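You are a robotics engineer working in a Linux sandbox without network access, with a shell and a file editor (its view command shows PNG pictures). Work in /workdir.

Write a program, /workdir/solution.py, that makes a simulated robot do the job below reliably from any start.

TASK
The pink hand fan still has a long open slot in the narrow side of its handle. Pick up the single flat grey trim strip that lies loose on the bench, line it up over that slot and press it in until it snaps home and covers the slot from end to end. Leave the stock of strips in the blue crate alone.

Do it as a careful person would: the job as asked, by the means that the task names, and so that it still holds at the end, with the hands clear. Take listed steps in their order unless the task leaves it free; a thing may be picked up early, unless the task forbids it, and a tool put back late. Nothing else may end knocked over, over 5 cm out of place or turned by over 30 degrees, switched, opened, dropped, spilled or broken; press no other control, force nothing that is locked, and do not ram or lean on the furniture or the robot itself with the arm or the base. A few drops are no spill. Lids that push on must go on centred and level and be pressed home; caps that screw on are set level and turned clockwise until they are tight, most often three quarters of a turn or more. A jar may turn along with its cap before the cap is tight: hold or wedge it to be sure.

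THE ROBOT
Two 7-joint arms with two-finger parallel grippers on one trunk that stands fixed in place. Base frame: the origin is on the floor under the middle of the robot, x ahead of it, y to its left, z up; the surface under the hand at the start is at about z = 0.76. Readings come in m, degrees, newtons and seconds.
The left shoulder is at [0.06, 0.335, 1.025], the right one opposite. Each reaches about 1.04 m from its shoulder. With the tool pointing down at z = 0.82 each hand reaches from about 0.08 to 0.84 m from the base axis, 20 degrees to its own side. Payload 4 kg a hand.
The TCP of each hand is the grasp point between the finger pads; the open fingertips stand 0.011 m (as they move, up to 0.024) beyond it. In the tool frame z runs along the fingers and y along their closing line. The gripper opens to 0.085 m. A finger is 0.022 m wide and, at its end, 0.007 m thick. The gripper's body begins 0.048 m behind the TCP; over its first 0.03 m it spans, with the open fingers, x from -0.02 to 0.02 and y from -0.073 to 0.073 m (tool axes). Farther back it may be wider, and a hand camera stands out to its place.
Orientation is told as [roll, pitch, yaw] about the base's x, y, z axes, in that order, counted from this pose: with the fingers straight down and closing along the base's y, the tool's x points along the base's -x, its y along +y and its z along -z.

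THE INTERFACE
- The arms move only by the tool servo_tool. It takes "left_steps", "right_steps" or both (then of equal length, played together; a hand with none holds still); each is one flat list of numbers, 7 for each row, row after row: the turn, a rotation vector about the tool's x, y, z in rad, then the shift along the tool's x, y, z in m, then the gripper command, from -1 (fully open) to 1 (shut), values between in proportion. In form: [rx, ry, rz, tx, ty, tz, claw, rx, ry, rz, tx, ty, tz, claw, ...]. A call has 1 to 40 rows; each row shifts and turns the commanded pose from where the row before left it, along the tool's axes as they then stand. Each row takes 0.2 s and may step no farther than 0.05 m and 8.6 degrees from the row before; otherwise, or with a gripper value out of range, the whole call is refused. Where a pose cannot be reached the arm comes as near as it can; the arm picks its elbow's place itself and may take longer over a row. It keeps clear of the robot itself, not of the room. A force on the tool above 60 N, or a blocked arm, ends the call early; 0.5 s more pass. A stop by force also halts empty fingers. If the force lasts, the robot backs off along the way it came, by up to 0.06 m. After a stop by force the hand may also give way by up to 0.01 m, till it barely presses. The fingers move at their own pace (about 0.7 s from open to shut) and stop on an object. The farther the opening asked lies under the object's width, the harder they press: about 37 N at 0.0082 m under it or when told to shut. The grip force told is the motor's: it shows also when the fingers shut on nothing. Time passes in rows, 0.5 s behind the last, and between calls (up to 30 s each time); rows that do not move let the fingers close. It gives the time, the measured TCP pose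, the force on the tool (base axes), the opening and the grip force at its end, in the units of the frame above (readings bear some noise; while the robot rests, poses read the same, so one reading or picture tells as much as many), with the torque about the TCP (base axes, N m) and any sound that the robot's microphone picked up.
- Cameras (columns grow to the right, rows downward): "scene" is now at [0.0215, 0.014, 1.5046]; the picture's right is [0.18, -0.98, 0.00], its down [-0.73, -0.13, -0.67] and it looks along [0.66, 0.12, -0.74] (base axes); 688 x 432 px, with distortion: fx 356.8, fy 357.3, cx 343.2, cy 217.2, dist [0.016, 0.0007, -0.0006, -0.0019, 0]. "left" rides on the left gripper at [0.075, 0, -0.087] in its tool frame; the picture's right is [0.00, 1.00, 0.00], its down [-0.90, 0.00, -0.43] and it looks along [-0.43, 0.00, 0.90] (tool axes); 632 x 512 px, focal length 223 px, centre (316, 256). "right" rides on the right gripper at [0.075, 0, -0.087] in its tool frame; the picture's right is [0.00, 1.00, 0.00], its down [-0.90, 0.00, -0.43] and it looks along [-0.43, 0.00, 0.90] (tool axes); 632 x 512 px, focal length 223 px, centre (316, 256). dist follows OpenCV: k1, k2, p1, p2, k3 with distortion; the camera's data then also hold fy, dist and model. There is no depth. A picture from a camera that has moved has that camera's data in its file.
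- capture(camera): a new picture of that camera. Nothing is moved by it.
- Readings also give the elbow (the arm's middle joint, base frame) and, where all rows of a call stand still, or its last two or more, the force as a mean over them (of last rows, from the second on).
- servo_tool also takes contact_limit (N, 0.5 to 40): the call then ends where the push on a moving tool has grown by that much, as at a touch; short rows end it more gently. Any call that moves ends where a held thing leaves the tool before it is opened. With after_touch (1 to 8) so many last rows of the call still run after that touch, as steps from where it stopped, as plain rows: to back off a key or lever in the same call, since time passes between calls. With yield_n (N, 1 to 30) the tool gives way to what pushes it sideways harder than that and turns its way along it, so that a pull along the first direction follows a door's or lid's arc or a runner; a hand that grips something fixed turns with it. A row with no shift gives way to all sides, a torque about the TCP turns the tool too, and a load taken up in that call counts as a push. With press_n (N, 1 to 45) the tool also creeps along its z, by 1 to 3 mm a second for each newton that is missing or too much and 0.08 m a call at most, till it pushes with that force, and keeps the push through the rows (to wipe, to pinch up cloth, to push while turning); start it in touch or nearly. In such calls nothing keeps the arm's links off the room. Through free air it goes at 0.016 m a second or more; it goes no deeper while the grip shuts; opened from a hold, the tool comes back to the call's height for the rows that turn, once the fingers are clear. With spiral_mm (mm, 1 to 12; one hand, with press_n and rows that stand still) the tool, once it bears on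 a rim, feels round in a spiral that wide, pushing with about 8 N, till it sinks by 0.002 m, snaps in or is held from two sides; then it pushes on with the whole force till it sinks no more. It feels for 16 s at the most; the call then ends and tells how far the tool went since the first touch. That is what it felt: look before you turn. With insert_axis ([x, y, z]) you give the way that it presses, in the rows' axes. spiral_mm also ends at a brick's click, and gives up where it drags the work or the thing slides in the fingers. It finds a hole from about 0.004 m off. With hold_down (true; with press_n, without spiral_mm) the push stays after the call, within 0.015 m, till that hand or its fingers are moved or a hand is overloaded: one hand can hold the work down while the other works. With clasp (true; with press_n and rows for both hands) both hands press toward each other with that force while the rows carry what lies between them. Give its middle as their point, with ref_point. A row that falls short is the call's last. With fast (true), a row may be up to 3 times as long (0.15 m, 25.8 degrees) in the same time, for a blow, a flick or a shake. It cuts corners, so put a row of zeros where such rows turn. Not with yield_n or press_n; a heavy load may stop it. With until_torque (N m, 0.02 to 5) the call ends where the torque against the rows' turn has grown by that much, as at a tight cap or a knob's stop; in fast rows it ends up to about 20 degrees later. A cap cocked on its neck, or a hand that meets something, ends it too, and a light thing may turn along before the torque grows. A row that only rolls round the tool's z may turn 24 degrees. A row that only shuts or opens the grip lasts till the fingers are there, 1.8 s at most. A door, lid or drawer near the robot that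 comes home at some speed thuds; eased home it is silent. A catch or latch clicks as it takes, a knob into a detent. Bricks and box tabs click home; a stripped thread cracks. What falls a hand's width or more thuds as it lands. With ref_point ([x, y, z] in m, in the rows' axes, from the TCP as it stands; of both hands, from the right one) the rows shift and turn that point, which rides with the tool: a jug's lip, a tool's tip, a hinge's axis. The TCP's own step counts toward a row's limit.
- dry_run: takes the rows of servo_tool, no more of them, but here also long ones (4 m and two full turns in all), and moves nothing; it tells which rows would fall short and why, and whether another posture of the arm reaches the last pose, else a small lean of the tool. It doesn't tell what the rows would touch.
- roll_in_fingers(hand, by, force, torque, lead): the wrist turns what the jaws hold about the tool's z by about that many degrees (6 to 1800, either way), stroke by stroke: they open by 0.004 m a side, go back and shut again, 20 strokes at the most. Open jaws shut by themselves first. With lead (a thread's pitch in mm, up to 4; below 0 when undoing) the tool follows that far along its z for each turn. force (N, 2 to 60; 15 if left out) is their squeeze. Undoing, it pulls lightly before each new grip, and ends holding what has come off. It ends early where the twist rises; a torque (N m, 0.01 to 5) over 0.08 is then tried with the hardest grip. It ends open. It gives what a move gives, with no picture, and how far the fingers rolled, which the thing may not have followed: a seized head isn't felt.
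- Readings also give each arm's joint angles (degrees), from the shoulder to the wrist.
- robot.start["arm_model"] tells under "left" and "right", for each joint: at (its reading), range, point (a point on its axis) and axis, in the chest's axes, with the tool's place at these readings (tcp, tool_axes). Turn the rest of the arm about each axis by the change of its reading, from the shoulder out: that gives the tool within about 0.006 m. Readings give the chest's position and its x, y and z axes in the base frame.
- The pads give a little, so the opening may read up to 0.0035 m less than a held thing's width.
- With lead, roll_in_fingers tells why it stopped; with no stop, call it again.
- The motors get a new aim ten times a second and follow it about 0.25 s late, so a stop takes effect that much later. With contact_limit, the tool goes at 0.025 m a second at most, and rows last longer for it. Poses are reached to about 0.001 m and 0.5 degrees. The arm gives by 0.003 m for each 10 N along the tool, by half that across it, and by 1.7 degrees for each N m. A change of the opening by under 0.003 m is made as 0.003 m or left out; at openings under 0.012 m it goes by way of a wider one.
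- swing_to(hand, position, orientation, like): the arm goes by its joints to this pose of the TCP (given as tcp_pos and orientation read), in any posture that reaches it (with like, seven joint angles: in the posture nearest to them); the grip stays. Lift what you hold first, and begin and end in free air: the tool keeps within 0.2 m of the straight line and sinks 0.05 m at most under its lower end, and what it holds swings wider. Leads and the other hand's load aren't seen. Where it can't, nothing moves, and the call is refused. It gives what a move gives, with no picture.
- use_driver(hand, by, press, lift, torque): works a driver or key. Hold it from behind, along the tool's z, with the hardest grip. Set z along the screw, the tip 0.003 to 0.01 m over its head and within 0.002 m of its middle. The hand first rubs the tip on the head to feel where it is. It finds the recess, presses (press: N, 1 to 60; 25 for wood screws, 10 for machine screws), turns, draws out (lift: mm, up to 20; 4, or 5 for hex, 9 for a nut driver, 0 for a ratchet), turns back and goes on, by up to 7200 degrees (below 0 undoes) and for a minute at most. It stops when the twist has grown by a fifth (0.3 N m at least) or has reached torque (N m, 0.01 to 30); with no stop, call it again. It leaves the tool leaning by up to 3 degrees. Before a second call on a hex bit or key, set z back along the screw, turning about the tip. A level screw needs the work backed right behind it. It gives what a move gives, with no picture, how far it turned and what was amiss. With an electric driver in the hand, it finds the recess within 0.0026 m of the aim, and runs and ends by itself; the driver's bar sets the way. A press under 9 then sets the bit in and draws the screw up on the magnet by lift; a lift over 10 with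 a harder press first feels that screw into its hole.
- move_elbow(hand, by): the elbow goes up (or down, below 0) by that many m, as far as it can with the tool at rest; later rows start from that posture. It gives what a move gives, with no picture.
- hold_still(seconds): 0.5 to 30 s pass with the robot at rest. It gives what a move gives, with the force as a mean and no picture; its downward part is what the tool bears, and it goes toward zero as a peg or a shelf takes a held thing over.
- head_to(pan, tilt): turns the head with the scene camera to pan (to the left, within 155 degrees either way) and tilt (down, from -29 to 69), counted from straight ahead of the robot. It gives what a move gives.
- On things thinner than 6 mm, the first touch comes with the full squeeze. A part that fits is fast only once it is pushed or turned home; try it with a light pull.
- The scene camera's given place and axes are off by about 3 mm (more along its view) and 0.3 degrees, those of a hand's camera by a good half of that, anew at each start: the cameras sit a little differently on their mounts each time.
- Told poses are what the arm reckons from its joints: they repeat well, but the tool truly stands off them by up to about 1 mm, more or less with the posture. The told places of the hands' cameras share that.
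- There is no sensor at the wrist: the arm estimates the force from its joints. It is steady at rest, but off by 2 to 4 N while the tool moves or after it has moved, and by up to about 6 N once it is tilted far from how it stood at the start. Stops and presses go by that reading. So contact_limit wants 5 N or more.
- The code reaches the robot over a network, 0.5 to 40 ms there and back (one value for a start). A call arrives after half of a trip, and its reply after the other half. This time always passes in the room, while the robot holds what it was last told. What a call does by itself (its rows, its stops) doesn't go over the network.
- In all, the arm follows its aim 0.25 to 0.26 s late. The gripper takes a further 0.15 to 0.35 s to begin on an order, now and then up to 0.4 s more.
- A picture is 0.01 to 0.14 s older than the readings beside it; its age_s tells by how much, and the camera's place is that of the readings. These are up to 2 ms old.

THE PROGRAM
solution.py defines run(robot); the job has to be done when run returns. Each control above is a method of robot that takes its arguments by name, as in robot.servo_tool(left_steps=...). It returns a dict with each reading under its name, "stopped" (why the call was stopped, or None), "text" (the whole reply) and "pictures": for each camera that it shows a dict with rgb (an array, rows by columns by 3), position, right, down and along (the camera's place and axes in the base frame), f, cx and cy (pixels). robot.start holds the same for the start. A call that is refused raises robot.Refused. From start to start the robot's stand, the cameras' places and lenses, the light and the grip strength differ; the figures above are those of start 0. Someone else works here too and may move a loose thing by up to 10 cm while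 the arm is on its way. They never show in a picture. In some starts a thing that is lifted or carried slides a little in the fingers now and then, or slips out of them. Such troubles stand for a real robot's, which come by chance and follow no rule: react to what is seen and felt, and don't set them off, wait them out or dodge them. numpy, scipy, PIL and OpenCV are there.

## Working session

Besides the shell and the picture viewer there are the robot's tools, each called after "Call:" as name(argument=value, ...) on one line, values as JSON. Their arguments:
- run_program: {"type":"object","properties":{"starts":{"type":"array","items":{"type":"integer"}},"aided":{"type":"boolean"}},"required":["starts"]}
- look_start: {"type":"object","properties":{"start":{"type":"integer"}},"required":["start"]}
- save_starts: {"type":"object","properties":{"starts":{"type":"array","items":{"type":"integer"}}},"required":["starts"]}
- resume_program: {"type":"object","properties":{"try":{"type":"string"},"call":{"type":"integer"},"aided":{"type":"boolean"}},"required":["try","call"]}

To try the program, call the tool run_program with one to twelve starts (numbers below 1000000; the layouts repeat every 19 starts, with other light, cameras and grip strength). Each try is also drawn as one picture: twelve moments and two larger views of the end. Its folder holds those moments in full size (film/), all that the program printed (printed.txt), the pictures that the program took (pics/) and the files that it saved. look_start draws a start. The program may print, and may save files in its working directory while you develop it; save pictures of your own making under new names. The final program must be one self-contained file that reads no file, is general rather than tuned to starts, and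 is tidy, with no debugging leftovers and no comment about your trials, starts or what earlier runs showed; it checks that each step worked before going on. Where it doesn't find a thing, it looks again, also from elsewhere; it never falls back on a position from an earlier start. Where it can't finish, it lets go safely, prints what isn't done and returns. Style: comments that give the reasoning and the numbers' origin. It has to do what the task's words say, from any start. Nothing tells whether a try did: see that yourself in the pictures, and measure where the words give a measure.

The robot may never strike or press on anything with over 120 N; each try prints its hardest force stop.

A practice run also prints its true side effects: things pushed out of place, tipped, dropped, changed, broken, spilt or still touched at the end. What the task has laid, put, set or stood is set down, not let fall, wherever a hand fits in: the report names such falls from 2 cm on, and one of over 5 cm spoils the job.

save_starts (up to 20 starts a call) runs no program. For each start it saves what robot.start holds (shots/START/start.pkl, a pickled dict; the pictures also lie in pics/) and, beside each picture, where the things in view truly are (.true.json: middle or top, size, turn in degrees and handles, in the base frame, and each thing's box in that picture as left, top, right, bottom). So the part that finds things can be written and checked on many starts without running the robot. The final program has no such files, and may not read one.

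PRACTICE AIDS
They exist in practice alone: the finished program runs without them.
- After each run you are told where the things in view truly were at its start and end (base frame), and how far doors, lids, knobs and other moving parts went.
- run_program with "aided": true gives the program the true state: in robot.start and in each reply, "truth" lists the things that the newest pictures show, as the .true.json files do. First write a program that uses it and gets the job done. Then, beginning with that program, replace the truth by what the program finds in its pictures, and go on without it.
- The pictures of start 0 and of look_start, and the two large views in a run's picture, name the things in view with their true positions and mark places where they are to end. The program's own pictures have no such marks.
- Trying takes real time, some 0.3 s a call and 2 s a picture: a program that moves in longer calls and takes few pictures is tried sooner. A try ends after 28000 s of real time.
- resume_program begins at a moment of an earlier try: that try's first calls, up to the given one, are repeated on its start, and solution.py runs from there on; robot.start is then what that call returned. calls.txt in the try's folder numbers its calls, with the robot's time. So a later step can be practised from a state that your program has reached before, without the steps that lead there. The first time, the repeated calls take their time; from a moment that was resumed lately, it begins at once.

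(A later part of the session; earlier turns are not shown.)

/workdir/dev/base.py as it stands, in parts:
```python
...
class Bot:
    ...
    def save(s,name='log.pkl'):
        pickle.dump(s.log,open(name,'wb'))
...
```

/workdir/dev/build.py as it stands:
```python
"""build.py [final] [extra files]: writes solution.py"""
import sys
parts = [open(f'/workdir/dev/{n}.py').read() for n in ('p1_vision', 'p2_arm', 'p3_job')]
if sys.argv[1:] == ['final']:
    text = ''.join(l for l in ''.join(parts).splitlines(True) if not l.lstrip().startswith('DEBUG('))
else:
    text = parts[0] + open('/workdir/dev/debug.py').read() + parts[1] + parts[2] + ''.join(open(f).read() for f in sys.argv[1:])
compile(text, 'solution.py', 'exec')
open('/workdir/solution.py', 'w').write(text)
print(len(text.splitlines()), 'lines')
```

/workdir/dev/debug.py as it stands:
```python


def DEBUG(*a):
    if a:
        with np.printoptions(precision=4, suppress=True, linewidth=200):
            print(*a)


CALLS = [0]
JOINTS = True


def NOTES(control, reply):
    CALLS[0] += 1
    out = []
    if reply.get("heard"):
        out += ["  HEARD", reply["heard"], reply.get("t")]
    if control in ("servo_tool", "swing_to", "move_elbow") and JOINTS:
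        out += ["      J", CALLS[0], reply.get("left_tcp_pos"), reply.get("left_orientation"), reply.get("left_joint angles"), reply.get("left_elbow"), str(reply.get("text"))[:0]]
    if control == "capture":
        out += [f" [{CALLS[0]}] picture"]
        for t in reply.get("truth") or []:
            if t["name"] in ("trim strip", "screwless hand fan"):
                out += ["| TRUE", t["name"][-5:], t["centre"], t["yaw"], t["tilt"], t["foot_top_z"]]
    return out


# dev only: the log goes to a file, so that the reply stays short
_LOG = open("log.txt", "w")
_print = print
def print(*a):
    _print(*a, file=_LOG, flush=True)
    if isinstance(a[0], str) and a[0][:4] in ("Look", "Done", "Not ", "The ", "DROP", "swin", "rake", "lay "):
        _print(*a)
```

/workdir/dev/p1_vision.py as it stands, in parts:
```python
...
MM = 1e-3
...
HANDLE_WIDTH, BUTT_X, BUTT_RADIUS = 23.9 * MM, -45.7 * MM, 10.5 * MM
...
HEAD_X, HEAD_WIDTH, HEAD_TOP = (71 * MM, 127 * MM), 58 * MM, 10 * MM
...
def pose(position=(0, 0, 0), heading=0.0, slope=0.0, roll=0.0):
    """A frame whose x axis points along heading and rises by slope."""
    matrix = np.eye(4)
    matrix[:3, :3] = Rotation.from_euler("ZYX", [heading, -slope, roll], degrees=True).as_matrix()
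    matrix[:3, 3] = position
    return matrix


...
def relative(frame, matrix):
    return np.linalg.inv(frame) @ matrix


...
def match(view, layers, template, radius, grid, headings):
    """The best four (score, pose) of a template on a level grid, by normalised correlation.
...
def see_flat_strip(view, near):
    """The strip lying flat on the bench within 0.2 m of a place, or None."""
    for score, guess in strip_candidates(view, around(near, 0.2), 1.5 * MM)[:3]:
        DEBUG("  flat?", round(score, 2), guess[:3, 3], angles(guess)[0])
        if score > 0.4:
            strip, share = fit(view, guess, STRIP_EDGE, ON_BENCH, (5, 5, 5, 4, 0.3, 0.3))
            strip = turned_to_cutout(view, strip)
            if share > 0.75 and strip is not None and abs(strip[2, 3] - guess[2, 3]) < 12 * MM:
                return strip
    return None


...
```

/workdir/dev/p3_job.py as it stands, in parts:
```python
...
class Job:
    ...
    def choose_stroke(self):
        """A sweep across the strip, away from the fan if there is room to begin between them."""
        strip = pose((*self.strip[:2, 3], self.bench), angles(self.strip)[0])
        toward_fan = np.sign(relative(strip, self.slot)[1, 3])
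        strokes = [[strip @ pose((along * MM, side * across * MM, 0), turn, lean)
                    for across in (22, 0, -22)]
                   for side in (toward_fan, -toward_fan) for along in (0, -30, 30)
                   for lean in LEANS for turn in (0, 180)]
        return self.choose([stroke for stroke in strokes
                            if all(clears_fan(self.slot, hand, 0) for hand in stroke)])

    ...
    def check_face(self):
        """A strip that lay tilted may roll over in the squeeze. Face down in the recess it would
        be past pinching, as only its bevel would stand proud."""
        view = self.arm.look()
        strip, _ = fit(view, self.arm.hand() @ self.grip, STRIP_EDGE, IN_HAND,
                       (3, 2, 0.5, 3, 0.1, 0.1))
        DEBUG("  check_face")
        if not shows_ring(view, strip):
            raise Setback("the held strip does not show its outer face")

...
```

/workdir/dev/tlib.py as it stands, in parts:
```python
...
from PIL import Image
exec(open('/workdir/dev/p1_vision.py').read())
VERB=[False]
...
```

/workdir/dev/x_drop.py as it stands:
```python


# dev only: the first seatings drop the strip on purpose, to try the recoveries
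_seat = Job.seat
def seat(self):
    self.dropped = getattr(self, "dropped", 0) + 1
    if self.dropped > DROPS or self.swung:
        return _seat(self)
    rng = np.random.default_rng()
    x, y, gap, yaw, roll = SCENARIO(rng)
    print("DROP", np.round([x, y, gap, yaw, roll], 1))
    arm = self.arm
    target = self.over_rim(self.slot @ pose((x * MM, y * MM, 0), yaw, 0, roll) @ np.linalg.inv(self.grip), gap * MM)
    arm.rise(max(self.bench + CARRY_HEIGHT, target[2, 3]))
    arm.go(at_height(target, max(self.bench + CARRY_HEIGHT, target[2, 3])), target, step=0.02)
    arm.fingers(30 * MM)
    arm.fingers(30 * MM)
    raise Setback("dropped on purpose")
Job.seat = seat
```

```bash
cd /workdir && grep -vE "flat\?|fan\? 0|fit 120|cutout|on fan\?" runs/067_start6/log.txt | sed 's/ picture | TRUE d fan/ fan/' | cut -c1-200 | awk '/\[184\]/{p=1} p' | head -40; ls runs/067_start6/film; sed -n 184,200p runs/067_start6/calls.txt; python3 - <<'E'
from PIL import Image
ims=[Image.open(f'/workdir/runs/067_start6/pics/{n}.png').convert('RGB') for n in ('149_right','218_right','222_right','236_right')]
o=Image.new('RGB',(632*2,512*2))
for i,m in enumerate(ims): o.paste(m,(632*(i%2),512*(i//2)))
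o.save('/workdir/dev/v.png')
E
```

```text
 [184] fan [0.814, -0.079, 0.783] -18.0 3 [0.76, 0.806] | TRUE strip [0.849, -0.159, 0.761] 47.0 0 [0.76, 0.762]
    fit 132 grey 0.92 [ 4.37 -0.46  0.38 -1.12  0.11 -0.02  0.04]
    ring 0.136
      J 185 [0.4026, 0.4103, 1.056] [0.1, 0.2, 79.9] [-30.1, 7.5, -19.0, 97.1, 2.4, 76.0, 110.8] [0.1028, 0.3609, 1.4421] 
      J 186 [0.4025, 0.4103, 1.056] [0.1, 0.2, 79.9] [-30.1, 7.5, -19.0, 97.1, 2.4, 76.0, 110.8] [0.1028, 0.3609, 1.4421] 
  stopped: stopped in row 18 (right hand): the force on the tool changed by as much as was asked; the commanded [ 0.8469 -0.1607  0.7597]
      J 187 [0.4025, 0.4103, 1.056] [0.1, 0.2, 79.9] [-30.1, 7.5, -19.0, 97.1, 2.4, 76.0, 110.8] [0.1028, 0.3609, 1.4421] 
  stopped: stopped in row 6 (right hand): the force on the tool changed by as much as was asked; the commanded  [ 0.8467 -0.1609  0.7597]
      J 188 [0.4026, 0.4103, 1.056] [0.1, 0.2, 79.9] [-30.1, 7.5, -19.0, 97.1, 2.4, 76.0, 110.8] [0.1028, 0.3609, 1.4421] 
      J 189 [0.4026, 0.4103, 1.056] [0.1, 0.2, 79.9] [-30.1, 7.5, -19.0, 97.1, 2.4, 76.0, 110.8] [0.1028, 0.3609, 1.4421] 
  pinched 0.0144 17.2 bench 0.7597177647852994
      J 190 [0.4026, 0.4103, 1.056] [0.1, 0.2, 79.9] [-30.1, 7.5, -19.0, 97.1, 2.4, 76.0, 110.8] [0.1028, 0.3609, 1.4421] 
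      J 191 [0.4026, 0.4103, 1.056] [0.1, 0.2, 79.9] [-30.2, 7.5, -19.0, 97.1, 2.4, 76.0, 110.9] [0.1028, 0.3609, 1.4421] 
DROP [-5.6  0.6  5.8 -0.1  1. ]
      J 192 [0.4025, 0.4102, 1.056] [0.1, 0.2, 79.9] [-30.1, 7.5, -19.0, 97.1, 2.4, 76.0, 110.8] [0.1028, 0.3609, 1.4421] 
      J 193 [0.4024, 0.4105, 1.0559] [0.1, 0.2, 79.9] [-30.2, 7.5, -19.0, 97.2, 2.4, 76.0, 110.9] [0.1028, 0.3609, 1.4421] 
  stopped: stopped in row 10 (right hand): the held thing left the tool; the commanded pose is now the measured [ 0.8026 -0.0725  0.8141]
Looking again: stopped in row 10 (right hand): the held thing left the tool; the commanded pose is now the measured one
      J 194 [0.4025, 0.4104, 1.056] [0.1, 0.2, 79.9] [-30.2, 7.5, -19.0, 97.2, 2.4, 76.0, 110.9] [0.1028, 0.3609, 1.4421] 
      J 195 [0.4025, 0.4103, 1.0559] [0.1, 0.2, 79.8] [-30.1, 7.5, -19.0, 97.2, 2.4, 76.0, 110.9] [0.1028, 0.3609, 1.4421] 
  unwind [-38.2   7.3 -28.   98.3   3.4  75.3 109.4] [-54.    9.9 -47.3  97.6   7.2  75.8 105.5]
      J 196 [0.4025, 0.4104, 1.0559] [0.1, 0.2, 79.9] [-30.2, 7.5, -19.0, 97.2, 2.4, 76.0, 110.9] [0.1028, 0.3609, 1.4421] 
 [197] fan [0.814, -0.033, 0.78] -8.0 89 [0.758, 0.802] | TRUE strip [0.797, -0.056, 0.787] 69.0 38 [0.76, 0.814]
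      J 198 [0.4024, 0.4106, 1.0559] [0.1, 0.2, 79.9] [-30.2, 7.5, -19.0, 97.2, 2.4, 76.0, 110.9] [0.1028, 0.3609, 1.4421] 
 [199] fan [0.814, -0.033, 0.78] -8.0 89 [0.758, 0.802] | TRUE strip [0.797, -0.056, 0.787] 69.0 38 [0.76, 0.814]
      J 200 [0.4024, 0.4104, 1.0559] [0.1, 0.2, 79.9] [-30.1, 7.5, -19.0, 97.2, 2.3, 76.0, 110.9] [0.1028, 0.3609, 1.4421] 
 [201] fan [0.814, -0.033, 0.78] -8.0 89 [0.758, 0.802] | TRUE strip [0.797, -0.056, 0.787] 69.0 38 [0.76, 0.814]
    fit 152 grey 0.11 [-7.11 -2.25  0.12  1.43  0.03  0.   -0.14]
      J 202 [0.4024, 0.4103, 1.056] [0.1, 0.2, 79.9] [-30.1, 7.5, -19.0, 97.2, 2.4, 76.0, 110.9] [0.1028, 0.3609, 1.4421] 
      J 203 [0.3979, 0.4105, 1.0529] [0.2, 0.2, 79.9] [-30.4, 7.0, -18.9, 98.2, 2.2, 75.4, 111.2] [0.0989, 0.36, 1.4432] 
 [205] fan [0.814, -0.033, 0.78] -8.0 89 [0.758, 0.802]
      J 206 [0.3979, 0.4104, 1.0531] [0.1, 0.2, 79.9] [-30.4, 6.9, -18.9, 98.2, 2.2, 75.4, 111.2] [0.0989, 0.36, 1.4432] 
      J 207 [0.3982, 0.4086, 1.054] [0.2, -0.3, 79.9] [-29.9, 6.8, -19.1, 98.2, 2.7, 75.4, 110.4] [0.0991, 0.3591, 1.4431] 
 [209] fan [0.814, -0.033, 0.78] -8.0 89 [0.758, 0.802]
      J 210 [0.3983, 0.4085, 1.054] [0.2, -0.3, 79.9] [-29.9, 6.8, -19.1, 98.2, 2.7, 75.4, 110.3] [0.0991, 0.3591, 1.4431] 
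      J 211 [0.3982, 0.4089, 1.054] [-0.1, 0.2, 79.9] [-30.3, 6.8, -18.9, 98.3, 2.1, 75.3, 111.0] [0.098, 0.3589, 1.4429] 
 [213] fan [0.814, -0.033, 0.78] -8.0 89 [0.758, 0.802]
Not done: the strip is not pressed into the slot, because the fan is nowhere to be seen
      J 214 [0.3982, 0.409, 1.054] [-0.1, 0.1, 79.9] [-30.3, 6.8, -18.9, 98.3, 2.1, 75.3, 111.0] [0.098, 0.3589, 1.4429] 
00_0s.png
01_19s.png
02_47s.png
03_71s.png
04_96s.png
05_124s.png
06_156s.png
07_197s.png
08_248s.png
09_312s.png
10_391s.png
11_420s.png
184 370.0 s capture
185 371.6 s servo_tool
186 375.8 s servo_tool
187 377.5 s servo_tool
188 378.2 s servo_tool
189 379.3 s servo_tool
190 380.0 s servo_tool
191 381.2 s servo_tool
192 382.3 s servo_tool
193 384.8 s servo_tool
194 385.6 s servo_tool
195 390.9 s servo_tool
196 395.1 s servo_tool
197 395.1 s capture
198 397.5 s servo_tool
199 397.5 s capture
200 399.9 s servo_tool
```

View /workdir/dev/v.png

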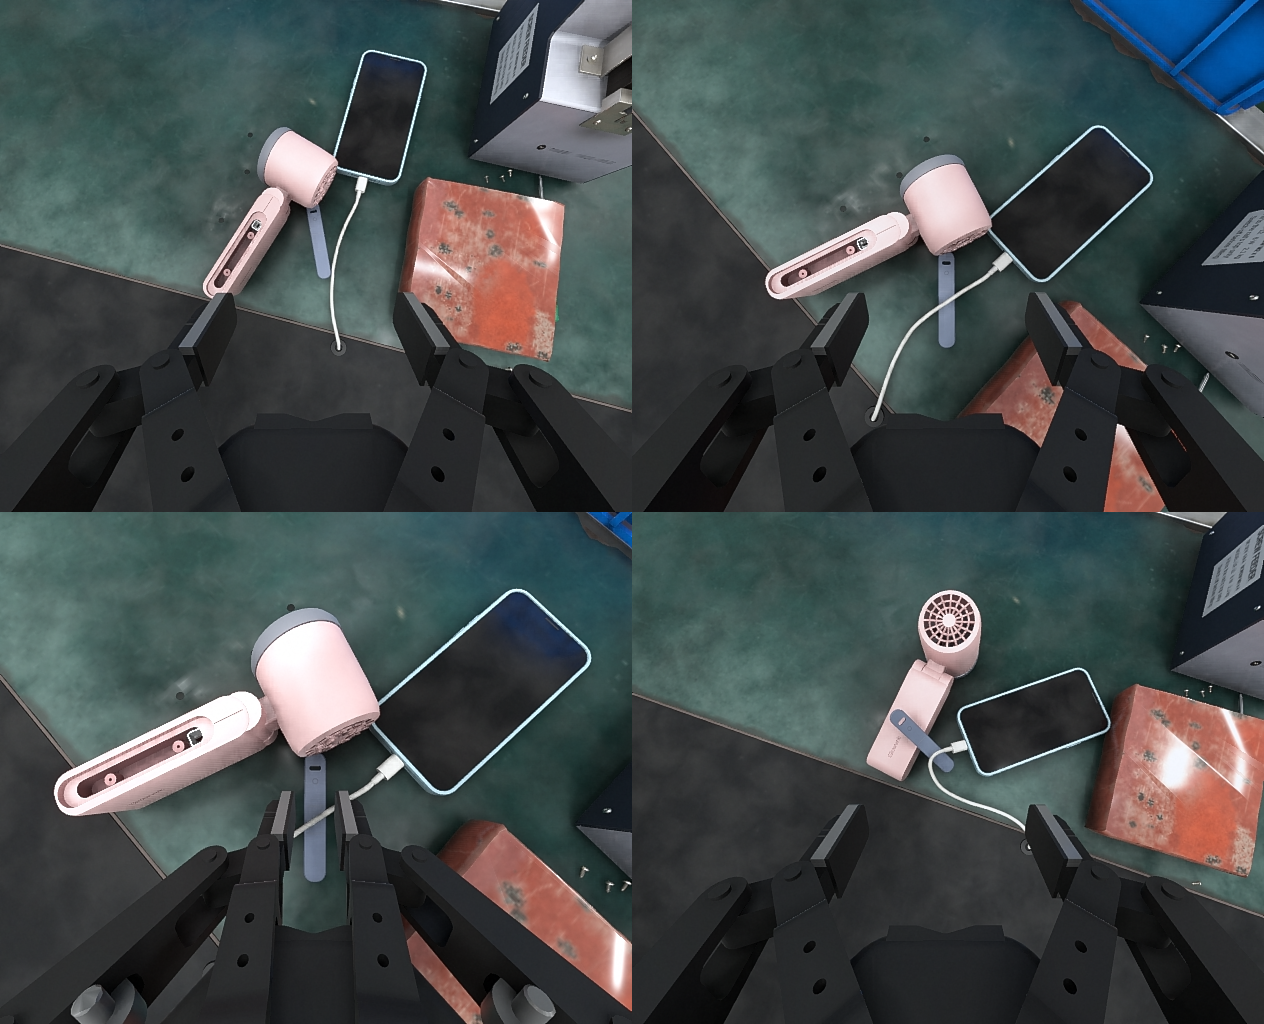

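```bash
cd /workdir && python3 - <<'E'
import re,glob,numpy as np
rows=[]
for f in sorted(glob.glob('runs/0[3-6]*/log.txt')):
    L=open(f).read().splitlines(); true=None
    for i,l in enumerate(L):
        if 'picture' in l:
            m=re.search(r'TRUE strip \[(.*?)\] (\S+) (\d+)',l)
            true=(np.array(eval(m[1])),float(m[2]),int(m[3])) if m else None
        m=re.match(r'  flat\? (\S+) \[(.*?)\]',l)
        if m and true and i+2<len(L):
            n=re.match(r'    fit 132 grey (\S+) \[(.*?)\]',L[i+1]); c=re.match(r'    cutout \[(.*?)\]',L[i+2])
            if not(n and c): continue
            g=np.array(m[2].split(),float); v=np.array(n[2].split(),float); d=np.array(c[1].split(),float); share=float(n[1])
            if share>0.75 and abs(d[0]-d[1])>=30 and abs(v[2])<12:
                flat=true[0][2]<0.7625 and (true[2]<2 or true[2]>178) and np.linalg.norm((g-true[0])[:2])<0.02
                rows.append((flat,share,v[2],v[6],true[0][2],true[2],f))
T=np.array([r[1:4] for r in rows if r[0]])
print(len(T)); print(np.percentile(T,[0,0.1,1,5,50,95,99,99.9,100],axis=0).round(2))
for r in rows:
    if not r[0]: print(r[1:])
print([r[1:] for r in rows if r[0] and abs(r[3])>0.6])
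E
```

```text
705
[[ 0.84 -5.99 -0.3 ]
 [ 0.87 -5.88 -0.28]
 [ 0.92 -5.35 -0.14]
 [ 1.   -4.88  0.  ]
 [ 1.   -0.8   0.21]
 [ 1.    3.66  0.58]
 [ 1.    4.72  0.68]
 [ 1.    5.65  0.75]
 [ 1.    7.26  0.77]]
(0.89, np.float64(-1.65), np.float64(1.17), np.float64(0.787), 38, 'runs/041_start32/log.txt')
(0.78, np.float64(4.29), np.float64(0.81), np.float64(0.787), 38, 'runs/041_start32/log.txt')
(0.82, np.float64(0.83), np.float64(1.02), np.float64(0.787), 38, 'runs/041_start32/log.txt')
(0.8, np.float64(1.15), np.float64(1.03), np.float64(0.788), 40, 'runs/041_start32/log.txt')
(0.77, np.float64(0.88), np.float64(0.97), np.float64(0.788), 40, 'runs/041_start32/log.txt')
(0.81, np.float64(-3.11), np.float64(0.85), np.float64(0.784), 33, 'runs/041_start36/log.txt')
(0.76, np.float64(-10.73), np.float64(1.47), np.float64(0.792), 47, 'runs/057_start18/log.txt')
(0.77, np.float64(6.29), np.float64(0.71), np.float64(0.791), 46, 'runs/057_start26/log.txt')
(0.77, np.float64(11.36), np.float64(1.73), np.float64(0.804), 3, 'runs/067_start140090/log.txt')
(0.76, np.float64(-7.87), np.float64(1.05), np.float64(0.784), 32, 'runs/067_start6/log.txt')
(0.77, np.float64(-4.55), np.float64(0.98), np.float64(0.784), 32, 'runs/067_start6/log.txt')
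[(1.0, np.float64(3.28), np.float64(0.63), np.float64(0.761), 180, 'runs/039_start15/log.txt'), (1.0, np.float64(-2.27), np.float64(0.67), np.float64(0.761), 180, 'runs/039_start18/log.txt'), (1.0, np.float64(-1.57), np.float64(0.77), np.float64(0.761), 180, 'runs/039_start18/log.txt'), (1.0, np.float64(-0.79), np.float64(0.67), np.float64(0.761), 180, 'runs/039_start18/log.txt'), (1.0, np.float64(-0.83), np.float64(0.7), np.float64(0.761), 180, 'runs/039_start18/log.txt'), (1.0, np.float64(1.19), np.float64(0.68), np.float64(0.761), 180, 'runs/039_start20/log.txt'), (1.0, np.float64(-2.14), np.float64(0.66), np.float64(0.761), 180, 'runs/039_start20/log.txt'), (1.0, np.float64(1.92), np.float64(0.64), np.float64(0.761), 180, 'runs/039_start20/log.txt'), (1.0, np.float64(1.74), np.float64(0.65), np.float64(0.761), 180, 'runs/039_start20/log.txt'), (1.0, np.float64(1.43), np.float64(0.7), np.float64(0.761), 180, 'runs/039_start20/log.txt'), (1.0, np.float64(1.04), np.float64(0.74), np.float64(0.761), 180, 'runs/039_start20/log.txt'), (1.0, np.float64(2.46), np.float64(0.63), np.float64(0.761), 180, 'runs/039_start20/log.txt'), (1.0, np.float64(2.34), np.float64(0.64), np.float64(0.761), 180, 'runs/039_start20/log.txt'), (1.0, np.float64(1.47), np.float64(0.65), np.float64(0.761), 180, 'runs/039_start20/log.txt'), (1.0, np.float64(1.57), np.float64(0.69), np.float64(0.761), 180, 'runs/039_start20/log.txt'), (1.0, np.float64(1.77), np.float64(0.67), np.float64(0.761), 180, 'runs/039_start20/log.txt'), (1.0, np.float64(1.91), np.float64(0.64), np.float64(0.761), 180, 'runs/039_start20/log.txt'), (1.0, np.float64(1.74), np.float64(0.66), np.float64(0.761), 180, 'runs/039_start20/log.txt'), (1.0, np.float64(-1.42), np.float64(0.68), np.float64(0.761), 180, 'runs/041_start36/log.txt'),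 (1.0, np.float64(-0.97), np.float64(0.69), np.float64(0.761), 180, 'runs/041_start36/log.txt'), (1.0, np.float64(-0.65), np.float64(0.65), np.float64(0.761), 180, 'runs/041_start36/log.txt'), (1.0, np.float64(0.46), np.float64(0.61), np.float64(0.761), 180, 'runs/041_start36/log.txt'), (1.0, np.float64(-1.97), np.float64(0.71), np.float64(0.761), 180, 'runs/057_start18/log.txt'), (1.0, np.float64(-0.54), np.float64(0.65), np.float64(0.761), 180, 'runs/057_start18/log.txt'), (1.0, np.float64(-0.43), np.float64(0.65), np.float64(0.761), 180, 'runs/057_start18/log.txt'), (1.0, np.float64(-2.43), np.float64(0.61), np.float64(0.761), 180, 'runs/061_start251091/log.txt'), (1.0, np.float64(-1.93), np.float64(0.62), np.float64(0.761), 180, 'runs/061_start251091/log.txt'), (1.0, np.float64(-2.29), np.float64(0.63), np.float64(0.761), 180, 'runs/061_start251091/log.txt')]
```

```bash
cd /workdir && python3 - <<'E'
p='dev/p1_vision.py'
t=open(p).read()
t=t.replace('''            if share > 0.75 and strip is not None and abs(strip[2, 3] - guess[2, 3]) < 12 * MM:
''','''            # A strip that leans on the fan or lies on it fits, too, but by about 0.8 at the best.
            if share > 0.83 and strip is not None and abs(strip[2, 3] - guess[2, 3]) < 12 * MM:
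''')
open(p,'w').write(t)
p='dev/p3_job.py'
t=open(p).read()
t=t.replace('''        """A sweep across the strip, away from the fan if there is room to begin between them."""
''','''        """A sweep across the strip, away from the fan's middle if there is room to begin there."""
''')
t=t.replace('''        toward_fan = np.sign(relative(strip, self.slot)[1, 3])
''','''        middle = self.slot @ pose(((BUTT_X + HEAD_X[1]) / 2, 0, 0))
        toward_fan = np.sign(relative(strip, middle)[1, 3])
''')
t=t.replace('''        """A strip that lay tilted may roll over in the squeeze. Face down in the recess it would
        be past pinching, as only its bevel would stand proud."""
''','''        """Make sure that a strip that lay tilted has not rolled over in the squeeze.

        Face down in the recess it would be past pinching, as only its bevel would stand proud.
        """
''')
open(p,'w').write(t)
E
cat > dev/s_right.py <<'E'

DROPS = 1
def SCENARIO(rng):
    return rng.uniform(-25, 12), -rng.uniform(9, 20), rng.uniform(6, 12), rng.uniform(-25, 25), rng.uniform(-8, 8)
E
python3 dev/build.py dev/x_drop.py dev/s_right.py
```

```text
1213 lines
```

Call:
resume_program(try="067_start6", call=57, aided=true)

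```text
start 6: the program ran to its end; ended at 293 s after 110 calls; force stops 0; side effects: none; picture: runs/068_start6/film.png
truly, at the start (base frame, m): screwless hand fan middle [0.813, -0.079, 0.783], turned -18.0 degrees; trim strip middle [0.72, 0.05, 0.761], turned -90.0 degrees; charging cable middle [0.814, -0.17, 0.763]
truly, at the end (base frame, m): screwless hand fan middle [0.814, -0.077, 0.783], turned -19.0 degrees
truly, parts that move: fan head turns from 0 (shut) to 80 (open) degrees: 0 at the start, 0 to 0 on the way, 0 at the end; driver bit turns from 0 (shut) to 360 (open) degrees: -0 at the start, -0 to -0 on the way, -0 at the end; fan button slides from 0 (shut) to 1 (open) mm: -0 at the start, -0 to -0 on the way, -0 at the end; start lever turns from 0 (shut) to 6 (open) degrees: -0 at the start, -0 to -0 on the way, -0 at the end
rake [-0.03   -0.022  -0.0143] [51.3477 32.      0.    ]
lay down False [ 0.61   -0.15    0.7699]
DROP [ -1.2 -11.4   9.9  20.7  -6.5]
Looking again: stopped in row 8 (right hand): the held thing left the tool; the commanded pose is now the measured one
Done: the strip has snapped home and covers the slot.
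```

Call:
run_program(starts=[0,1,2,3,5,6,7,8,9,10,12,13], aided=true)

```text
start 0: the program ran to its end; ended at 198 s after 108 calls; force stops 0; side effects: none; picture: runs/069_start0/film.png
truly, at the start (base frame, m): screwless hand fan middle [0.813, -0.079, 0.783], turned -18.0 degrees; trim strip middle [0.72, 0.05, 0.761], turned -90.0 degrees; charging cable middle [0.814, -0.17, 0.763]; red work block middle [0.85, -0.3, 0.775], turned -88.0 degrees
truly, at the end (base frame, m): screwless hand fan middle [0.832, -0.042, 0.783], turned -39.0 degrees
truly, parts that move: fan head turns from 0 (shut) to 80 (open) degrees: 0 at the start, 0 to 0.7 on the way, 0.7 at the end; fan button slides from 0 (shut) to 1 (open) mm: -0 at the start, -0 to -0 on the way, -0 at the end; driver bit turns from 0 (shut) to 360 (open) degrees: -0 at the start, -0 to -0 on the way, -0 at the end
DROP [-16.9 -13.9  10.4  13.2  -1.1]
Looking again: dropped on purpose
swing -21.0
lay down True [0.63   0.09   0.7703]
Done: the strip has snapped home and covers the slot.

start 1: the program ran to its end; ended at 133 s after 77 calls; force stops 0; side effects: none; picture: runs/069_start1/film.png
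truly, at the start (base frame, m): screwless hand fan middle [0.713, -0.079, 0.783], turned -18.0 degrees; charging cable middle [0.714, -0.17, 0.763]; trim strip middle [0.62, 0.05, 0.761], turned -90.0 degrees; red work block middle [0.75, -0.3, 0.775], turned -88.0 degrees; small screwdriver middle [0.791, -0.375, 0.764], turned -78.0 degrees; fan head middle [0.797, -0.106, 0.788], turned to 0.0 degrees (shut 0.0, open 80.0); driver bit middle [0.653, -0.511, 0.777], turned to -0.0 degrees (shut 0.0, open 360.0); charging plug middle [0.81, -0.171, 0.765], turned -91.0 degrees
truly, at the end (base frame, m): screwless hand fan middle [0.732, -0.045, 0.783], turned -39.0 degrees; driver bit middle [0.653, -0.511, 0.777], turned to -0.0 degrees (shut 0.0, open 360.0); small screw middle [0.658, -0.357, 0.761], turned 30.0 degrees
truly, parts that move: fan head turns from 0 (shut) to 80 (open) degrees: 0 at the start, 0 to 0.2 on the way, 0.1 at the end; driver bit turns from 0 (shut) to 360 (open) degrees: -0 at the start, -0 to -0 on the way, -0 at the end; fan button slides from 0 (shut) to 1 (open) mm: -0 at the start, -0 to -0 on the way, -0 at the end
DROP [-15.6  -9.9  11.8  22.4  -4.1]
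Looking again: dropped on purpose
swing -21.0
Done: the strip has snapped home and covers the slot.

start 2: the program ran to its end; ended at 204 s after 112 calls; force stops 0; side effects: none; picture: runs/069_start2/film.png
truly, at the start (base frame, m): screwless hand fan middle [0.763, -0.079, 0.783], turned -18.0 degrees; charging cable middle [0.764, -0.17, 0.763]; trim strip middle [0.67, 0.05, 0.761], turned -90.0 degrees; red work block middle [0.8, -0.3, 0.775], turned -88.0 degrees; fan head middle [0.847, -0.106, 0.788], turned to 0.0 degrees (shut 0.0, open 80.0); charging plug middle [0.86, -0.171, 0.765], turned -91.0 degrees; driver bit middle [0.703, -0.511, 0.777], turned to -0.0 degrees (shut 0.0, open 360.0)
truly, at the end (base frame, m): screwless hand fan middle [0.783, -0.042, 0.783], turned -39.0 degrees; driver bit middle [0.703, -0.511, 0.777], turned to -0.0 degrees (shut 0.0, open 360.0)
truly, parts that move: fan head turns from 0 (shut) to 80 (open) degrees: 0 at the start, 0 to 0.2 on the way, 0.1 at the end; driver bit turns from 0 (shut) to 360 (open) degrees: -0 at the start, -0 to -0 on the way, -0 at the end; fan button slides from 0 (shut) to 1 (open) mm: -0 at the start, -0 to -0 on the way, -0 at the end
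DROP [-22.6 -12.1  11.9   2.3   3.5]
Looking again: dropped on purpose
swing -21.0
lay down True [0.55 0.09 0.77]
Done: the strip has snapped home and covers the slot.

start 3: the program ran to its end; ended at 202 s after 107 calls; force stops 0; side effects: none; picture: runs/069_start3/film.png
truly, at the start (base frame, m): screwless hand fan middle [0.813, -0.079, 0.783], turned -18.0 degrees; trim strip middle [0.72, 0.05, 0.761], turned -90.0 degrees; charging cable middle [0.814, -0.17, 0.763]; driver bit middle [0.753, -0.511, 0.777], turned to -0.0 degrees (shut 0.0, open 360.0)
truly, at the end (base frame, m): screwless hand fan middle [0.808, -0.118, 0.783], turned 4.0 degrees
truly, parts that move: driver bit turns from 0 (shut) to 360 (open) degrees: -0 at the start, -0 to -0 on the way, -0 at the end; fan head turns from 0 (shut) to 80 (open) degrees: 0 at the start, 0 to 1.7 on the way, 1.7 at the end; fan button slides from 0 (shut) to 1 (open) mm: -0 at the start, -0 to -0 on the way, -0 at the end
DROP [ -6.8 -11.1   9.3  14.5  -1.1]
Looking again: stopped in row 9 (left hand): the held thing left the tool; the commanded pose is now the measured one
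swing 21.0
lay down True [0.63 0.09 0.77]
Done: the strip has snapped home and covers the slot.

start 5: the program ran to its end; ended at 208 s after 112 calls; force stops 0; side effects: none; picture: runs/069_start5/film.png
truly, at the start (base frame, m): screwless hand fan middle [0.763, -0.079, 0.783], turned -18.0 degrees; trim strip middle [0.67, 0.05, 0.761], turned -90.0 degrees; charging cable middle [0.764, -0.17, 0.763]; red work block middle [0.8, -0.3, 0.775], turned -88.0 degrees; driver bit middle [0.703, -0.511, 0.777], turned to -0.0 degrees (shut 0.0, open 360.0); small screwdriver middle [0.841, -0.375, 0.764], turned -78.0 degrees
truly, at the end (base frame, m): screwless hand fan middle [0.782, -0.043, 0.783], turned -39.0 degrees; driver bit middle [0.703, -0.511, 0.777], turned to -0.0 degrees (shut 0.0, open 360.0)
truly, parts that move: driver bit turns from 0 (shut) to 360 (open) degrees: -0 at the start, -0 to -0 on the way, -0 at the end; fan head turns from 0 (shut) to 80 (open) degrees: 0 at the start, 0 to 0 on the way, 0 at the end; fan button slides from 0 (shut) to 1 (open) mm: -0 at the start, -0 to -0 on the way, -0 at the end
DROP [-10.8 -18.7  10.  -23.6  -0.9]
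Looking again: dropped on purpose
swing -21.0
lay down True [0.55   0.09   0.7697]
Done: the strip has snapped home and covers the slot.

start 6: the program ran to its end; ended at 198 s after 106 calls; force stops 0; side effects: none; picture: runs/069_start6/film.png
truly, at the start (base frame, m): screwless hand fan middle [0.813, -0.079, 0.783], turned -18.0 degrees; trim strip middle [0.72, 0.05, 0.761], turned -90.0 degrees; charging cable middle [0.814, -0.17, 0.763]
truly, at the end (base frame, m): screwless hand fan middle [0.831, -0.043, 0.783], turned -39.0 degrees
truly, parts that move: fan head turns from 0 (shut) to 80 (open) degrees: 0 at the start, 0 to 0 on the way, 0 at the end; fan button slides from 0 (shut) to 1 (open) mm: -0 at the start, -0 to -0 on the way, -0 at the end; driver bit turns from 0 (shut) to 360 (open) degrees: -0 at the start, -0 to -0 on the way, -0 at the end
DROP [  4.9 -19.6   7.8  18.5   7.1]
Looking again: stopped in row 18 (left hand): the held thing left the tool; the commanded pose is now the measured one
swing -21.0
lay down True [0.63   0.09   0.7705]
Done: the strip has snapped home and covers the slot.

start 7: the program ran to its end; ended at 139 s after 78 calls; force stops 0; side effects: none; picture: runs/069_start7/film.png
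truly, at the start (base frame, m): screwless hand fan middle [0.713, -0.079, 0.783], turned -18.0 degrees; charging cable middle [0.714, -0.17, 0.763]; red work block middle [0.75, -0.3, 0.775], turned -88.0 degrees; small screwdriver middle [0.791, -0.375, 0.764], turned -78.0 degrees; driver bit middle [0.653, -0.511, 0.777], turned to -0.0 degrees (shut 0.0, open 360.0); trim strip middle [0.62, 0.05, 0.761], turned -90.0 degrees; fan head middle [0.797, -0.106, 0.788], turned to 0.0 degrees (shut 0.0, open 80.0); charging plug middle [0.81, -0.171, 0.765], turned -91.0 degrees
truly, at the end (base frame, m): screwless hand fan middle [0.732, -0.046, 0.783], turned -39.0 degrees; driver bit middle [0.653, -0.511, 0.777], turned to -0.0 degrees (shut 0.0, open 360.0); small screw middle [0.658, -0.357, 0.761], turned 30.0 degrees
truly, parts that move: driver bit turns from 0 (shut) to 360 (open) degrees: -0 at the start, -0 to -0 on the way, -0 at the end; fan head turns from 0 (shut) to 80 (open) degrees: 0 at the start, 0 to 0 on the way, 0 at the end; fan button slides from 0 (shut) to 1 (open) mm: -0 at the start, -0 to -0 on the way, -0 at the end
DROP [ 11.6 -18.6   9.3  -9.4   1. ]
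Looking again: stopped in row 15 (left hand): the held thing left the tool; the commanded pose is now the measured one
swing -21.0
Done: the strip has snapped home and covers the slot.

start 8: the program ran to its end; ended at 190 s after 108 calls; force stops 0; side effects: none; picture: runs/069_start8/film.png
truly, at the start (base frame, m): screwless hand fan middle [0.763, -0.079, 0.783], turned -18.0 degrees; trim strip middle [0.67, 0.05, 0.761], turned -90.0 degrees
truly, at the end (base frame, m): screwless hand fan middle [0.783, -0.041, 0.783], turned -39.0 degrees; driver bit middle [0.703, -0.511, 0.777], turned to -0.0 degrees (shut 0.0, open 360.0)
truly, parts that move: driver bit turns from 0 (shut) to 360 (open) degrees: -0 at the start, -0 to -0 on the way, -0 at the end; fan head turns from 0 (shut) to 80 (open) degrees: 0 at the start, 0 to 0 on the way, 0 at the end; fan button slides from 0 (shut) to 1 (open) mm: -0 at the start, -0 to -0 on the way, -0 at the end
DROP [  0.  -16.3  11.1  -2.8   4.3]
Looking again: dropped on purpose
swing -21.0
lay down True [0.57 0.09 0.77]
Done: the strip has snapped home and covers the slot.

start 9: the program ran to its end; ended at 179 s after 99 calls; force stops 0; side effects: none; picture: runs/069_start9/film.png
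truly, at the start (base frame, m): screwless hand fan middle [0.813, -0.079, 0.783], turned -18.0 degrees; trim strip middle [0.72, 0.05, 0.761], turned -90.0 degrees; charging cable middle [0.814, -0.17, 0.763]; red work block middle [0.85, -0.3, 0.775], turned -88.0 degrees
truly, at the end (base frame, m): screwless hand fan middle [0.813, -0.08, 0.783], turned -17.0 degrees
truly, parts that move: fan head turns from 0 (shut) to 80 (open) degrees: 0 at the start, 0 to 0 on the way, 0 at the end; fan button slides from 0 (shut) to 1 (open) mm: -0 at the start, -0 to -0 on the way, -0 at the end; driver bit turns from 0 (shut) to 360 (open) degrees: -0 at the start, -0 to -0 on the way, -0 at the end
DROP [ -5.4 -19.4   6.3   9.3   5. ]
Looking again: stopped in row 8 (left hand): the held thing left the tool; the commanded pose is now the measured one
rake [ 0.03   -0.022  -0.0149] [-74.2839  32.       0.    ]
rake [ 0.03    0.022  -0.0149] [-15.8004  32.       0.    ]
Done: the strip has snapped home and covers the slot.

start 10: the program ran to its end; ended at 297 s after 181 calls; force stops 0; side effects: none; picture: runs/069_start10/film.png
truly, at the start (base frame, m): screwless hand fan middle [0.713, -0.079, 0.783], turned -18.0 degrees; trim strip middle [0.62, 0.05, 0.761], turned -90.0 degrees
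truly, at the end (base frame, m): screwless hand fan middle [0.732, -0.041, 0.783], turned -39.0 degrees; driver bit middle [0.653, -0.511, 0.777], turned to -0.0 degrees (shut 0.0, open 360.0); small screw middle [0.658, -0.357, 0.761], turned 30.0 degrees
truly, parts that move: driver bit turns from 0 (shut) to 360 (open) degrees: -0 at the start, -0 to -0 on the way, -0 at the end; fan head turns from 0 (shut) to 80 (open) degrees: 0 at the start, 0 to 0.8 on the way, 0.8 at the end; fan button slides from 0 (shut) to 1 (open) mm: -0 at the start, -0 to -0 on the way, -0 at the end
DROP [  0.6 -13.5  10.   18.4  -1.7]
Looking again: dropped on purpose
swing -21.0
Looking again: the strip did not snap in
Looking again: the fingers missed the strip
Looking again: the fingers missed the strip
Looking again: the fingers missed the strip
Not done: the strip is not pressed into the slot, because no hand gets hold of the strip, which lies loose on the fan

start 12: the program ran to its end; ended at 111 s after 65 calls; force stops 0; side effects: none; picture: runs/069_start12/film.png
truly, at the start (base frame, m): screwless hand fan middle [0.813, -0.079, 0.783], turned -18.0 degrees; trim strip middle [0.72, 0.05, 0.761], turned -90.0 degrees; charging cable middle [0.814, -0.17, 0.763]
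truly, at the end (base frame, m): screwless hand fan middle [0.813, -0.079, 0.783], turned -18.0 degrees
truly, parts that move: fan head turns from 0 (shut) to 80 (open) degrees: 0 at the start, 0 to 0 on the way, 0 at the end; fan button slides from 0 (shut) to 1 (open) mm: -0 at the start, -0 to -0 on the way, -0 at the end; driver bit turns from 0 (shut) to 360 (open) degrees: -0 at the start, -0 to -0 on the way, -0 at the end
DROP [-2.8 -9.4 11.5 16.1  3.9]
Looking again: dropped on purpose
Done: the strip has snapped home and covers the slot.

start 13: the program ran to its end; ended at 136 s after 79 calls; force stops 0; side effects: none; picture: runs/069_start13/film.png
truly, at the start (base frame, m): screwless hand fan middle [0.713, -0.079, 0.783], turned -18.0 degrees; trim strip middle [0.62, 0.05, 0.761], turned -90.0 degrees; charging cable middle [0.714, -0.17, 0.763]
truly, at the end (base frame, m): screwless hand fan middle [0.733, -0.042, 0.783], turned -39.0 degrees; driver bit middle [0.653, -0.511, 0.777], turned to -0.0 degrees (shut 0.0, open 360.0); small screw middle [0.658, -0.357, 0.761], turned 30.0 degrees
truly, parts that move: driver bit turns from 0 (shut) to 360 (open) degrees: -0 at the start, -0 to -0 on the way, -0 at the end; fan head turns from 0 (shut) to 80 (open) degrees: 0 at the start, 0 to 0.1 on the way, 0.1 at the end; fan button slides from 0 (shut) to 1 (open) mm: -0 at the start, -0 to -0 on the way, -0 at the end
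DROP [ -3.2 -17.8  11.2  -1.8   2. ]
Looking again: dropped on purpose
swing -21.0
Done: the strip has snapped home and covers the slot.
```

```bash
cd /workdir && grep -vE "^      J|flat\?|fan\? 0|fit 120|on fan\?" runs/069_start10/log.txt | sed 's/ picture | TRUE d fan/ fan/' | cut -c1-170 | awk '/swing/{p=1} p' | head -130
```

```text
swing -21.0
  unwind [-11.7   5.6   1.5  99.1   0.   75.3 112.9] [-16.4   5.7  -3.   99.    0.1  75.  113.3]
 [38] fan [0.732, -0.041, 0.783] -39.0 3 [0.76, 0.806] | TRUE strip [0.705, -0.116, 0.761] -19.0 180 [0.76, 0.762]
 [40] fan [0.732, -0.041, 0.783] -39.0 3 [0.76, 0.806] | TRUE strip [0.705, -0.116, 0.761] -19.0 180 [0.76, 0.762]
    fit 132 grey 1.0 [ 1.07 -0.05 -1.52  0.74 -0.    0.    0.29]
    cutout [  0. 137.]
found flat [ 0.7075 -0.1153  0.7605] [-19.2559   0.0043  -0.0048] slot [ 0.7255 -0.0331  0.7999] [-38.5909   3.1976   0.062 ]
hold left [ 0. 32.  0.]
 [42] fan [0.732, -0.041, 0.783] -39.0 3 [0.76, 0.806] | TRUE strip [0.705, -0.116, 0.761] -19.0 180 [0.76, 0.762]
    fit 132 grey 1.0 [-0.44  0.44 -1.97  0.67  0.02 -0.    0.31]
    cutout [  3. 140.]
 [45] fan [0.732, -0.041, 0.783] -39.0 3 [0.76, 0.806] | TRUE strip [0.705, -0.116, 0.761] -19.0 180 [0.76, 0.762]
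    fit 132 grey 1.0 [ 1.59 -0.07 -2.01  0.76 -0.05  0.01  0.4 ]
    cutout [  0. 141.]
    ring 0.02
  stopped: stopped in row 17 (left hand): the force on the tool changed by as much as was asked; the commanded  [ 0.7063 -0.115   0.7594]
  stopped: stopped in row 6 (left hand): the force on the tool changed by as much as was asked; the commanded p [ 0.7061 -0.115   0.7594]
  pinched 0.0143 26.1 bench 0.7594177647852993
 [55] fan [0.732, -0.041, 0.783] -39.0 3 [0.76, 0.806] | TRUE strip [0.639, 0.036, 0.825] -39.0 174 [0.821, 0.829]
    fit 80 grey 0.89 [ 0.72  1.33 -0.88 -0.22 -0.44  0.01  0.3 ]
  grip [-0.7024 -1.3348 -1.1283] [ 0.2299 32.4428 -0.0168]
 [57] fan [0.732, -0.041, 0.783] -39.0 3 [0.76, 0.806] | TRUE strip [0.723, -0.032, 0.814] -39.0 173 [0.809, 0.819]
    fit 62 grey 0.77 [ 0.55 -0.49  0.47  0.17  0.   -0.   -0.01]
    fit 80 tint 0.86 [ 0.53  0.42 -0.8   0.08  0.01  0.    0.47]
  grip [-1.2331 -1.7547 -0.3293] [ 0.1542 32.4347 -0.0223]
  off [-0.82  0.95  7.78] -0.51
  landed [ 0.7   0.16 -0.46] 0.29
  landed [-0.33 -0.11  0.34] 0.19
 [60] fan [0.732, -0.041, 0.783] -39.0 3 [0.76, 0.806] | TRUE strip [0.722, -0.033, 0.807] -38.0 174 [0.802, 0.811]
    fit 62 grey 0.95 [-0.03  0.   -0.84 -0.35  0.    0.    0.05]
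    fit 80 tint 0.9 [-1.2  -0.17 -0.42 -0.    0.01  0.    0.55]
  grip [-0.035  -1.5868  0.0931] [ 0.1593 32.4286 -0.0261]
  off [-1.54 -0.29  0.27] 0.56
  landed [ 0.32  0.38 -0.13] 0.06
 [62] fan [0.732, -0.041, 0.783] -39.0 3 [0.76, 0.806] | TRUE strip [0.724, -0.034, 0.806] -39.0 174 [0.802, 0.811]
    fit 62 grey 0.95 [0.12 0.23 0.13 0.07 0.   0.   0.03]
    fit 80 tint 1.0 [ 0.62  0.15  0.58  0.03 -0.01  0.    0.6 ]
  grip [-0.6521 -1.7336 -0.4853] [ 0.1357 32.4422 -0.0293]
  off [ 0.82  0.3  -0.09] 0.01
 [66] fan [0.732, -0.041, 0.783] -39.0 3 [0.76, 0.806] | TRUE strip [0.724, -0.034, 0.801] -39.0 177 [0.798, 0.805]
    fit 152 grey 1.0 [-0.06 -0.14 -0.4  -0.09  0.06  0.    0.02]
    fit 132 bluish 0.98 [-1.52  0.31 -0.96 -0.12 -0.05 -0.01  0.38]
    cutout [120.   0.]
  covers (array([-0.  ,  0.16,  1.04]), array([-0.13, -0.05, -0.01]))
  stopped: stopped in row 18 (left hand): the force on the tool changed by as much as was asked; the commanded  [ 0.7244 -0.0347  0.802 ]
  stopped: stopped in row 6 (left hand): the force on the tool changed by as much as was asked; the commanded p [ 0.7242 -0.0345  0.802 ]
  press [-0.7 -1.   1.7] [ 0.7242 -0.0345  0.802 ] 42.6
  press [-2.3  0.   6. ] [ 0.7242 -0.0346  0.8018] 42.4
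  press [-5.   2.3 10.7] [ 0.7243 -0.0347  0.8016] 42.2
  press [-5.5  2.5 14.2] [ 0.7244 -0.0347  0.8015] 42.1
  press [-4.5  3.1 18. ] [ 0.7244 -0.0349  0.8015] 42.1
  press [-4.5  2.6 22.2] [ 0.7244 -0.0349  0.8014] 42.0
  press [-6.   2.4 25.3] [ 0.7245 -0.0349  0.8013] 41.9
  press [-5.9  3.  30. ] [ 0.7246 -0.035   0.8013] 41.9
  press [-6.6  2.8 33.8] [ 0.7247 -0.035   0.8012] 41.8
  press [-5.3  3.1 37.3] [ 0.7246 -0.035   0.8011] 41.7
Looking again: the strip did not snap in
  unwind [-26.1   6.3 -14.4  98.7   1.7  75.  111.2] [-16.4   5.7  -3.   99.    0.1  75.  113.3]
 [82] fan [0.732, -0.041, 0.783] -39.0 3 [0.76, 0.806] | TRUE strip [0.724, -0.034, 0.801] -39.0 177 [0.798, 0.805]
    fit 152 grey 1.0 [ 2.81  0.49 -0.37  1.25  0.01  0.    0.15]
 [84] fan [0.732, -0.041, 0.783] -39.0 3 [0.76, 0.806] | TRUE strip [0.724, -0.034, 0.801] -39.0 177 [0.798, 0.805]
    fit 132 grey 0.48 [-4.4   3.03  6.19 -0.88  0.24  0.06 -0.91]
    cutout [2. 7.]
    fit 132 grey 0.7 [ 1.59 -1.11 -1.21 -2.07  0.12  0.03 -1.59]
    cutout [1. 2.]
    fit 132 grey 0.29 [ -7.37  -2.48 -14.11   5.85   0.27  -0.     0.04]
    cutout [0. 2.]
    fit 132 bluish 0.86 [-1.02  0.18 -0.02 -0.4  -0.03  0.    0.35]
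    cutout [130.   1.]
found on the fan [ 0.7265 -0.0334  0.8011] [-39.1483   3.1879  -0.045 ] slot [ 0.7262 -0.0332  0.7991] [-38.7481   3.2126  -0.0685]
 [88] fan [0.732, -0.041, 0.783] -39.0 3 [0.76, 0.806] | TRUE strip [0.724, -0.034, 0.801] -39.0 177 [0.798, 0.805]
    fit 152 grey 0.96 [ 0.65 -0.51  0.78 -0.02  0.02  0.   -0.01]
    fit 132 bluish 1.0 [-1.56  0.32 -1.04 -0.26  0.03  0.    0.34]
    cutout [130.   1.]
  covers (array([-0.04,  0.17,  0.96]), array([-0.26,  0.03,  0.  ]))
hold left [ 0. 32. -0.]
 [91] fan [0.732, -0.041, 0.783] -39.0 3 [0.76, 0.806] | TRUE strip [0.724, -0.034, 0.801] -39.0 177 [0.798, 0.805]
    fit 132 bluish 0.93 [-1.4   0.26 -1.22 -0.17  0.03  0.01  0.25]
    cutout [95.  0.]
 [94] fan [0.732, -0.041, 0.783] -39.0 3 [0.76, 0.806] | TRUE strip [0.724, -0.034, 0.801] -39.0 177 [0.798, 0.805]
    fit 132 bluish 0.95 [-1.1   0.11 -0.07 -0.2  -0.02  0.01  0.29]
    cutout [100.   0.]
    ring 0.006
hold left [ 0. 50. -0.]
flipped [  8.5  49.5 -24.6  93.3  -3.9 -11.3  26.5]
  unwind [-58.6  11.6 -54.   97.1   9.4  76.4 103.1] [-16.4   5.7  -3.   99.    0.1  75.  113.3]
  unwound [-18.5   5.7  -5.4  99.1   0.3  75.  113.1] 164.7 None
 [100] fan [0.732, -0.041, 0.783] -39.0 3 [0.76, 0.806] | TRUE strip [0.724, -0.034, 0.801] -39.0 177 [0.798, 0.805]
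    fit 132 bluish 0.95 [-1.25  0.37 -0.89 -0.12 -0.09  0.01  0.21]
    cutout [114.   2.]
 [103] fan [0.732, -0.041, 0.783] -39.0 3 [0.76, 0.806] | TRUE strip [0.724, -0.034, 0.801] -39.0 177 [0.798, 0.805]
    fit 132 bluish 0.92 [-1.31  0.06  0.63 -0.15  0.06  0.01  0.3 ]
    cutout [129.   1.]
    ring 0.008
  landed [-0.64  0.5  -0.09] 0.35
  pinched 0.0096 0.0 bench 0.7594177647852993
Looking again: the fingers missed the strip
  unwind [-18.4   6.3  -5.5  98.9   0.5  74.8 112.9] [-16.4   5.7  -3.   99.    0.1  75.  113.3]
 [109] fan [0.732, -0.041, 0.783] -39.0 3 [0.76, 0.806] | TRUE strip [0.724, -0.034, 0.801] -39.0 177 [0.798, 0.805]
    fit 152 grey 1.0 [ 2.25  0.14 -0.63  1.22  0.01  0.    0.13]
 [111] fan [0.732, -0.041, 0.783] -39.0 3 [0.76, 0.806] | TRUE strip [0.724, -0.034, 0.801] -39.0 177 [0.798, 0.805]
    fit 132 grey 0.5 [ 0.12  0.42 -0.31 -1.26  0.11  0.05 -1.47]
    cutout [3. 2.]
    fit 132 grey 0.63 [ 0.59 -1.9  -5.16 -0.5   0.07  0.01 -1.5 ]
    cutout [1. 4.]
    fit 132 bluish 0.93 [-0.16  0.23 -0.75 -0.38 -0.14  0.01  0.22]
    cutout [124.   1.]
found on the fan [ 0.7262 -0.0331  0.8007] [-39.1524   3.0689  -0.0412] slot [ 0.7262 -0.0334  0.7994] [-38.7779   3.2062  -0.0676]
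 [115] fan [0.732, -0.041, 0.783] -39.0 3 [0.76, 0.806] | TRUE strip [0.724, -0.034, 0.801] -39.0 177 [0.798, 0.805]
    fit 152 grey 0.99 [ 0.47 -0.33  0.58  0.02  0.06  0.   -0.06]
    fit 132 bluish 0.96 [-1.16  0.29 -0.15 -0.23 -0.07  0.01  0.4 ]
    cutout [137.   0.]
  covers (array([0.35, 0.14, 1.85]), array([-0.23, -0.07,  0.01]))
    ring 0.014
hold left [ 0. 32. -0.]
 [119] fan [0.732, -0.041, 0.783] -39.0 3 [0.76, 0.806] | TRUE strip [0.724, -0.034, 0.801] -39.0 177 [0.798, 0.805]
    fit 132 bluish 0.82 [-0.75  0.53 -0.73 -0.23 -0.05  0.01  0.28]
    cutout [85.  2.]
 [122] fan [0.732, -0.041, 0.783] -39.0 3 [0.76, 0.806] | TRUE strip [0.724, -0.034, 0.801] -39.0 177 [0.798, 0.805]
    fit 132 bluish 0.96 [-1.49  0.2  -0.89 -0.2   0.01 -0.01  0.34]
    cutout [100.   0.]
    ring 0.017
hold left [-0. 50.  0.]
flipped [  6.3  50.5 -28.1  93.6  -9.7 -12.1  34.6]
  unwind [-48.9   9.1 -41.3  97.1   6.3  76.3 106.6] [-16.4   5.7  -3.   99.    0.1  75.  113.3]
  unwound [-20.    5.9  -7.1  98.9   0.5  75.  113. ] 209.2 None
 [128] fan [0.732, -0.041, 0.783] -39.0 3 [0.76, 0.806] | TRUE strip [0.724, -0.034, 0.801] -39.0 177 [0.798, 0.805]
    fit 132 bluish 0.96 [-0.96  0.25 -0.51  0.04 -0.09 -0.    0.23]
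    cutout [137.   1.]
 [131] fan [0.732, -0.041, 0.783] -39.0 3 [0.76, 0.806] | TRUE strip [0.724, -0.034, 0.801] -39.0 177 [0.798, 0.805]
```

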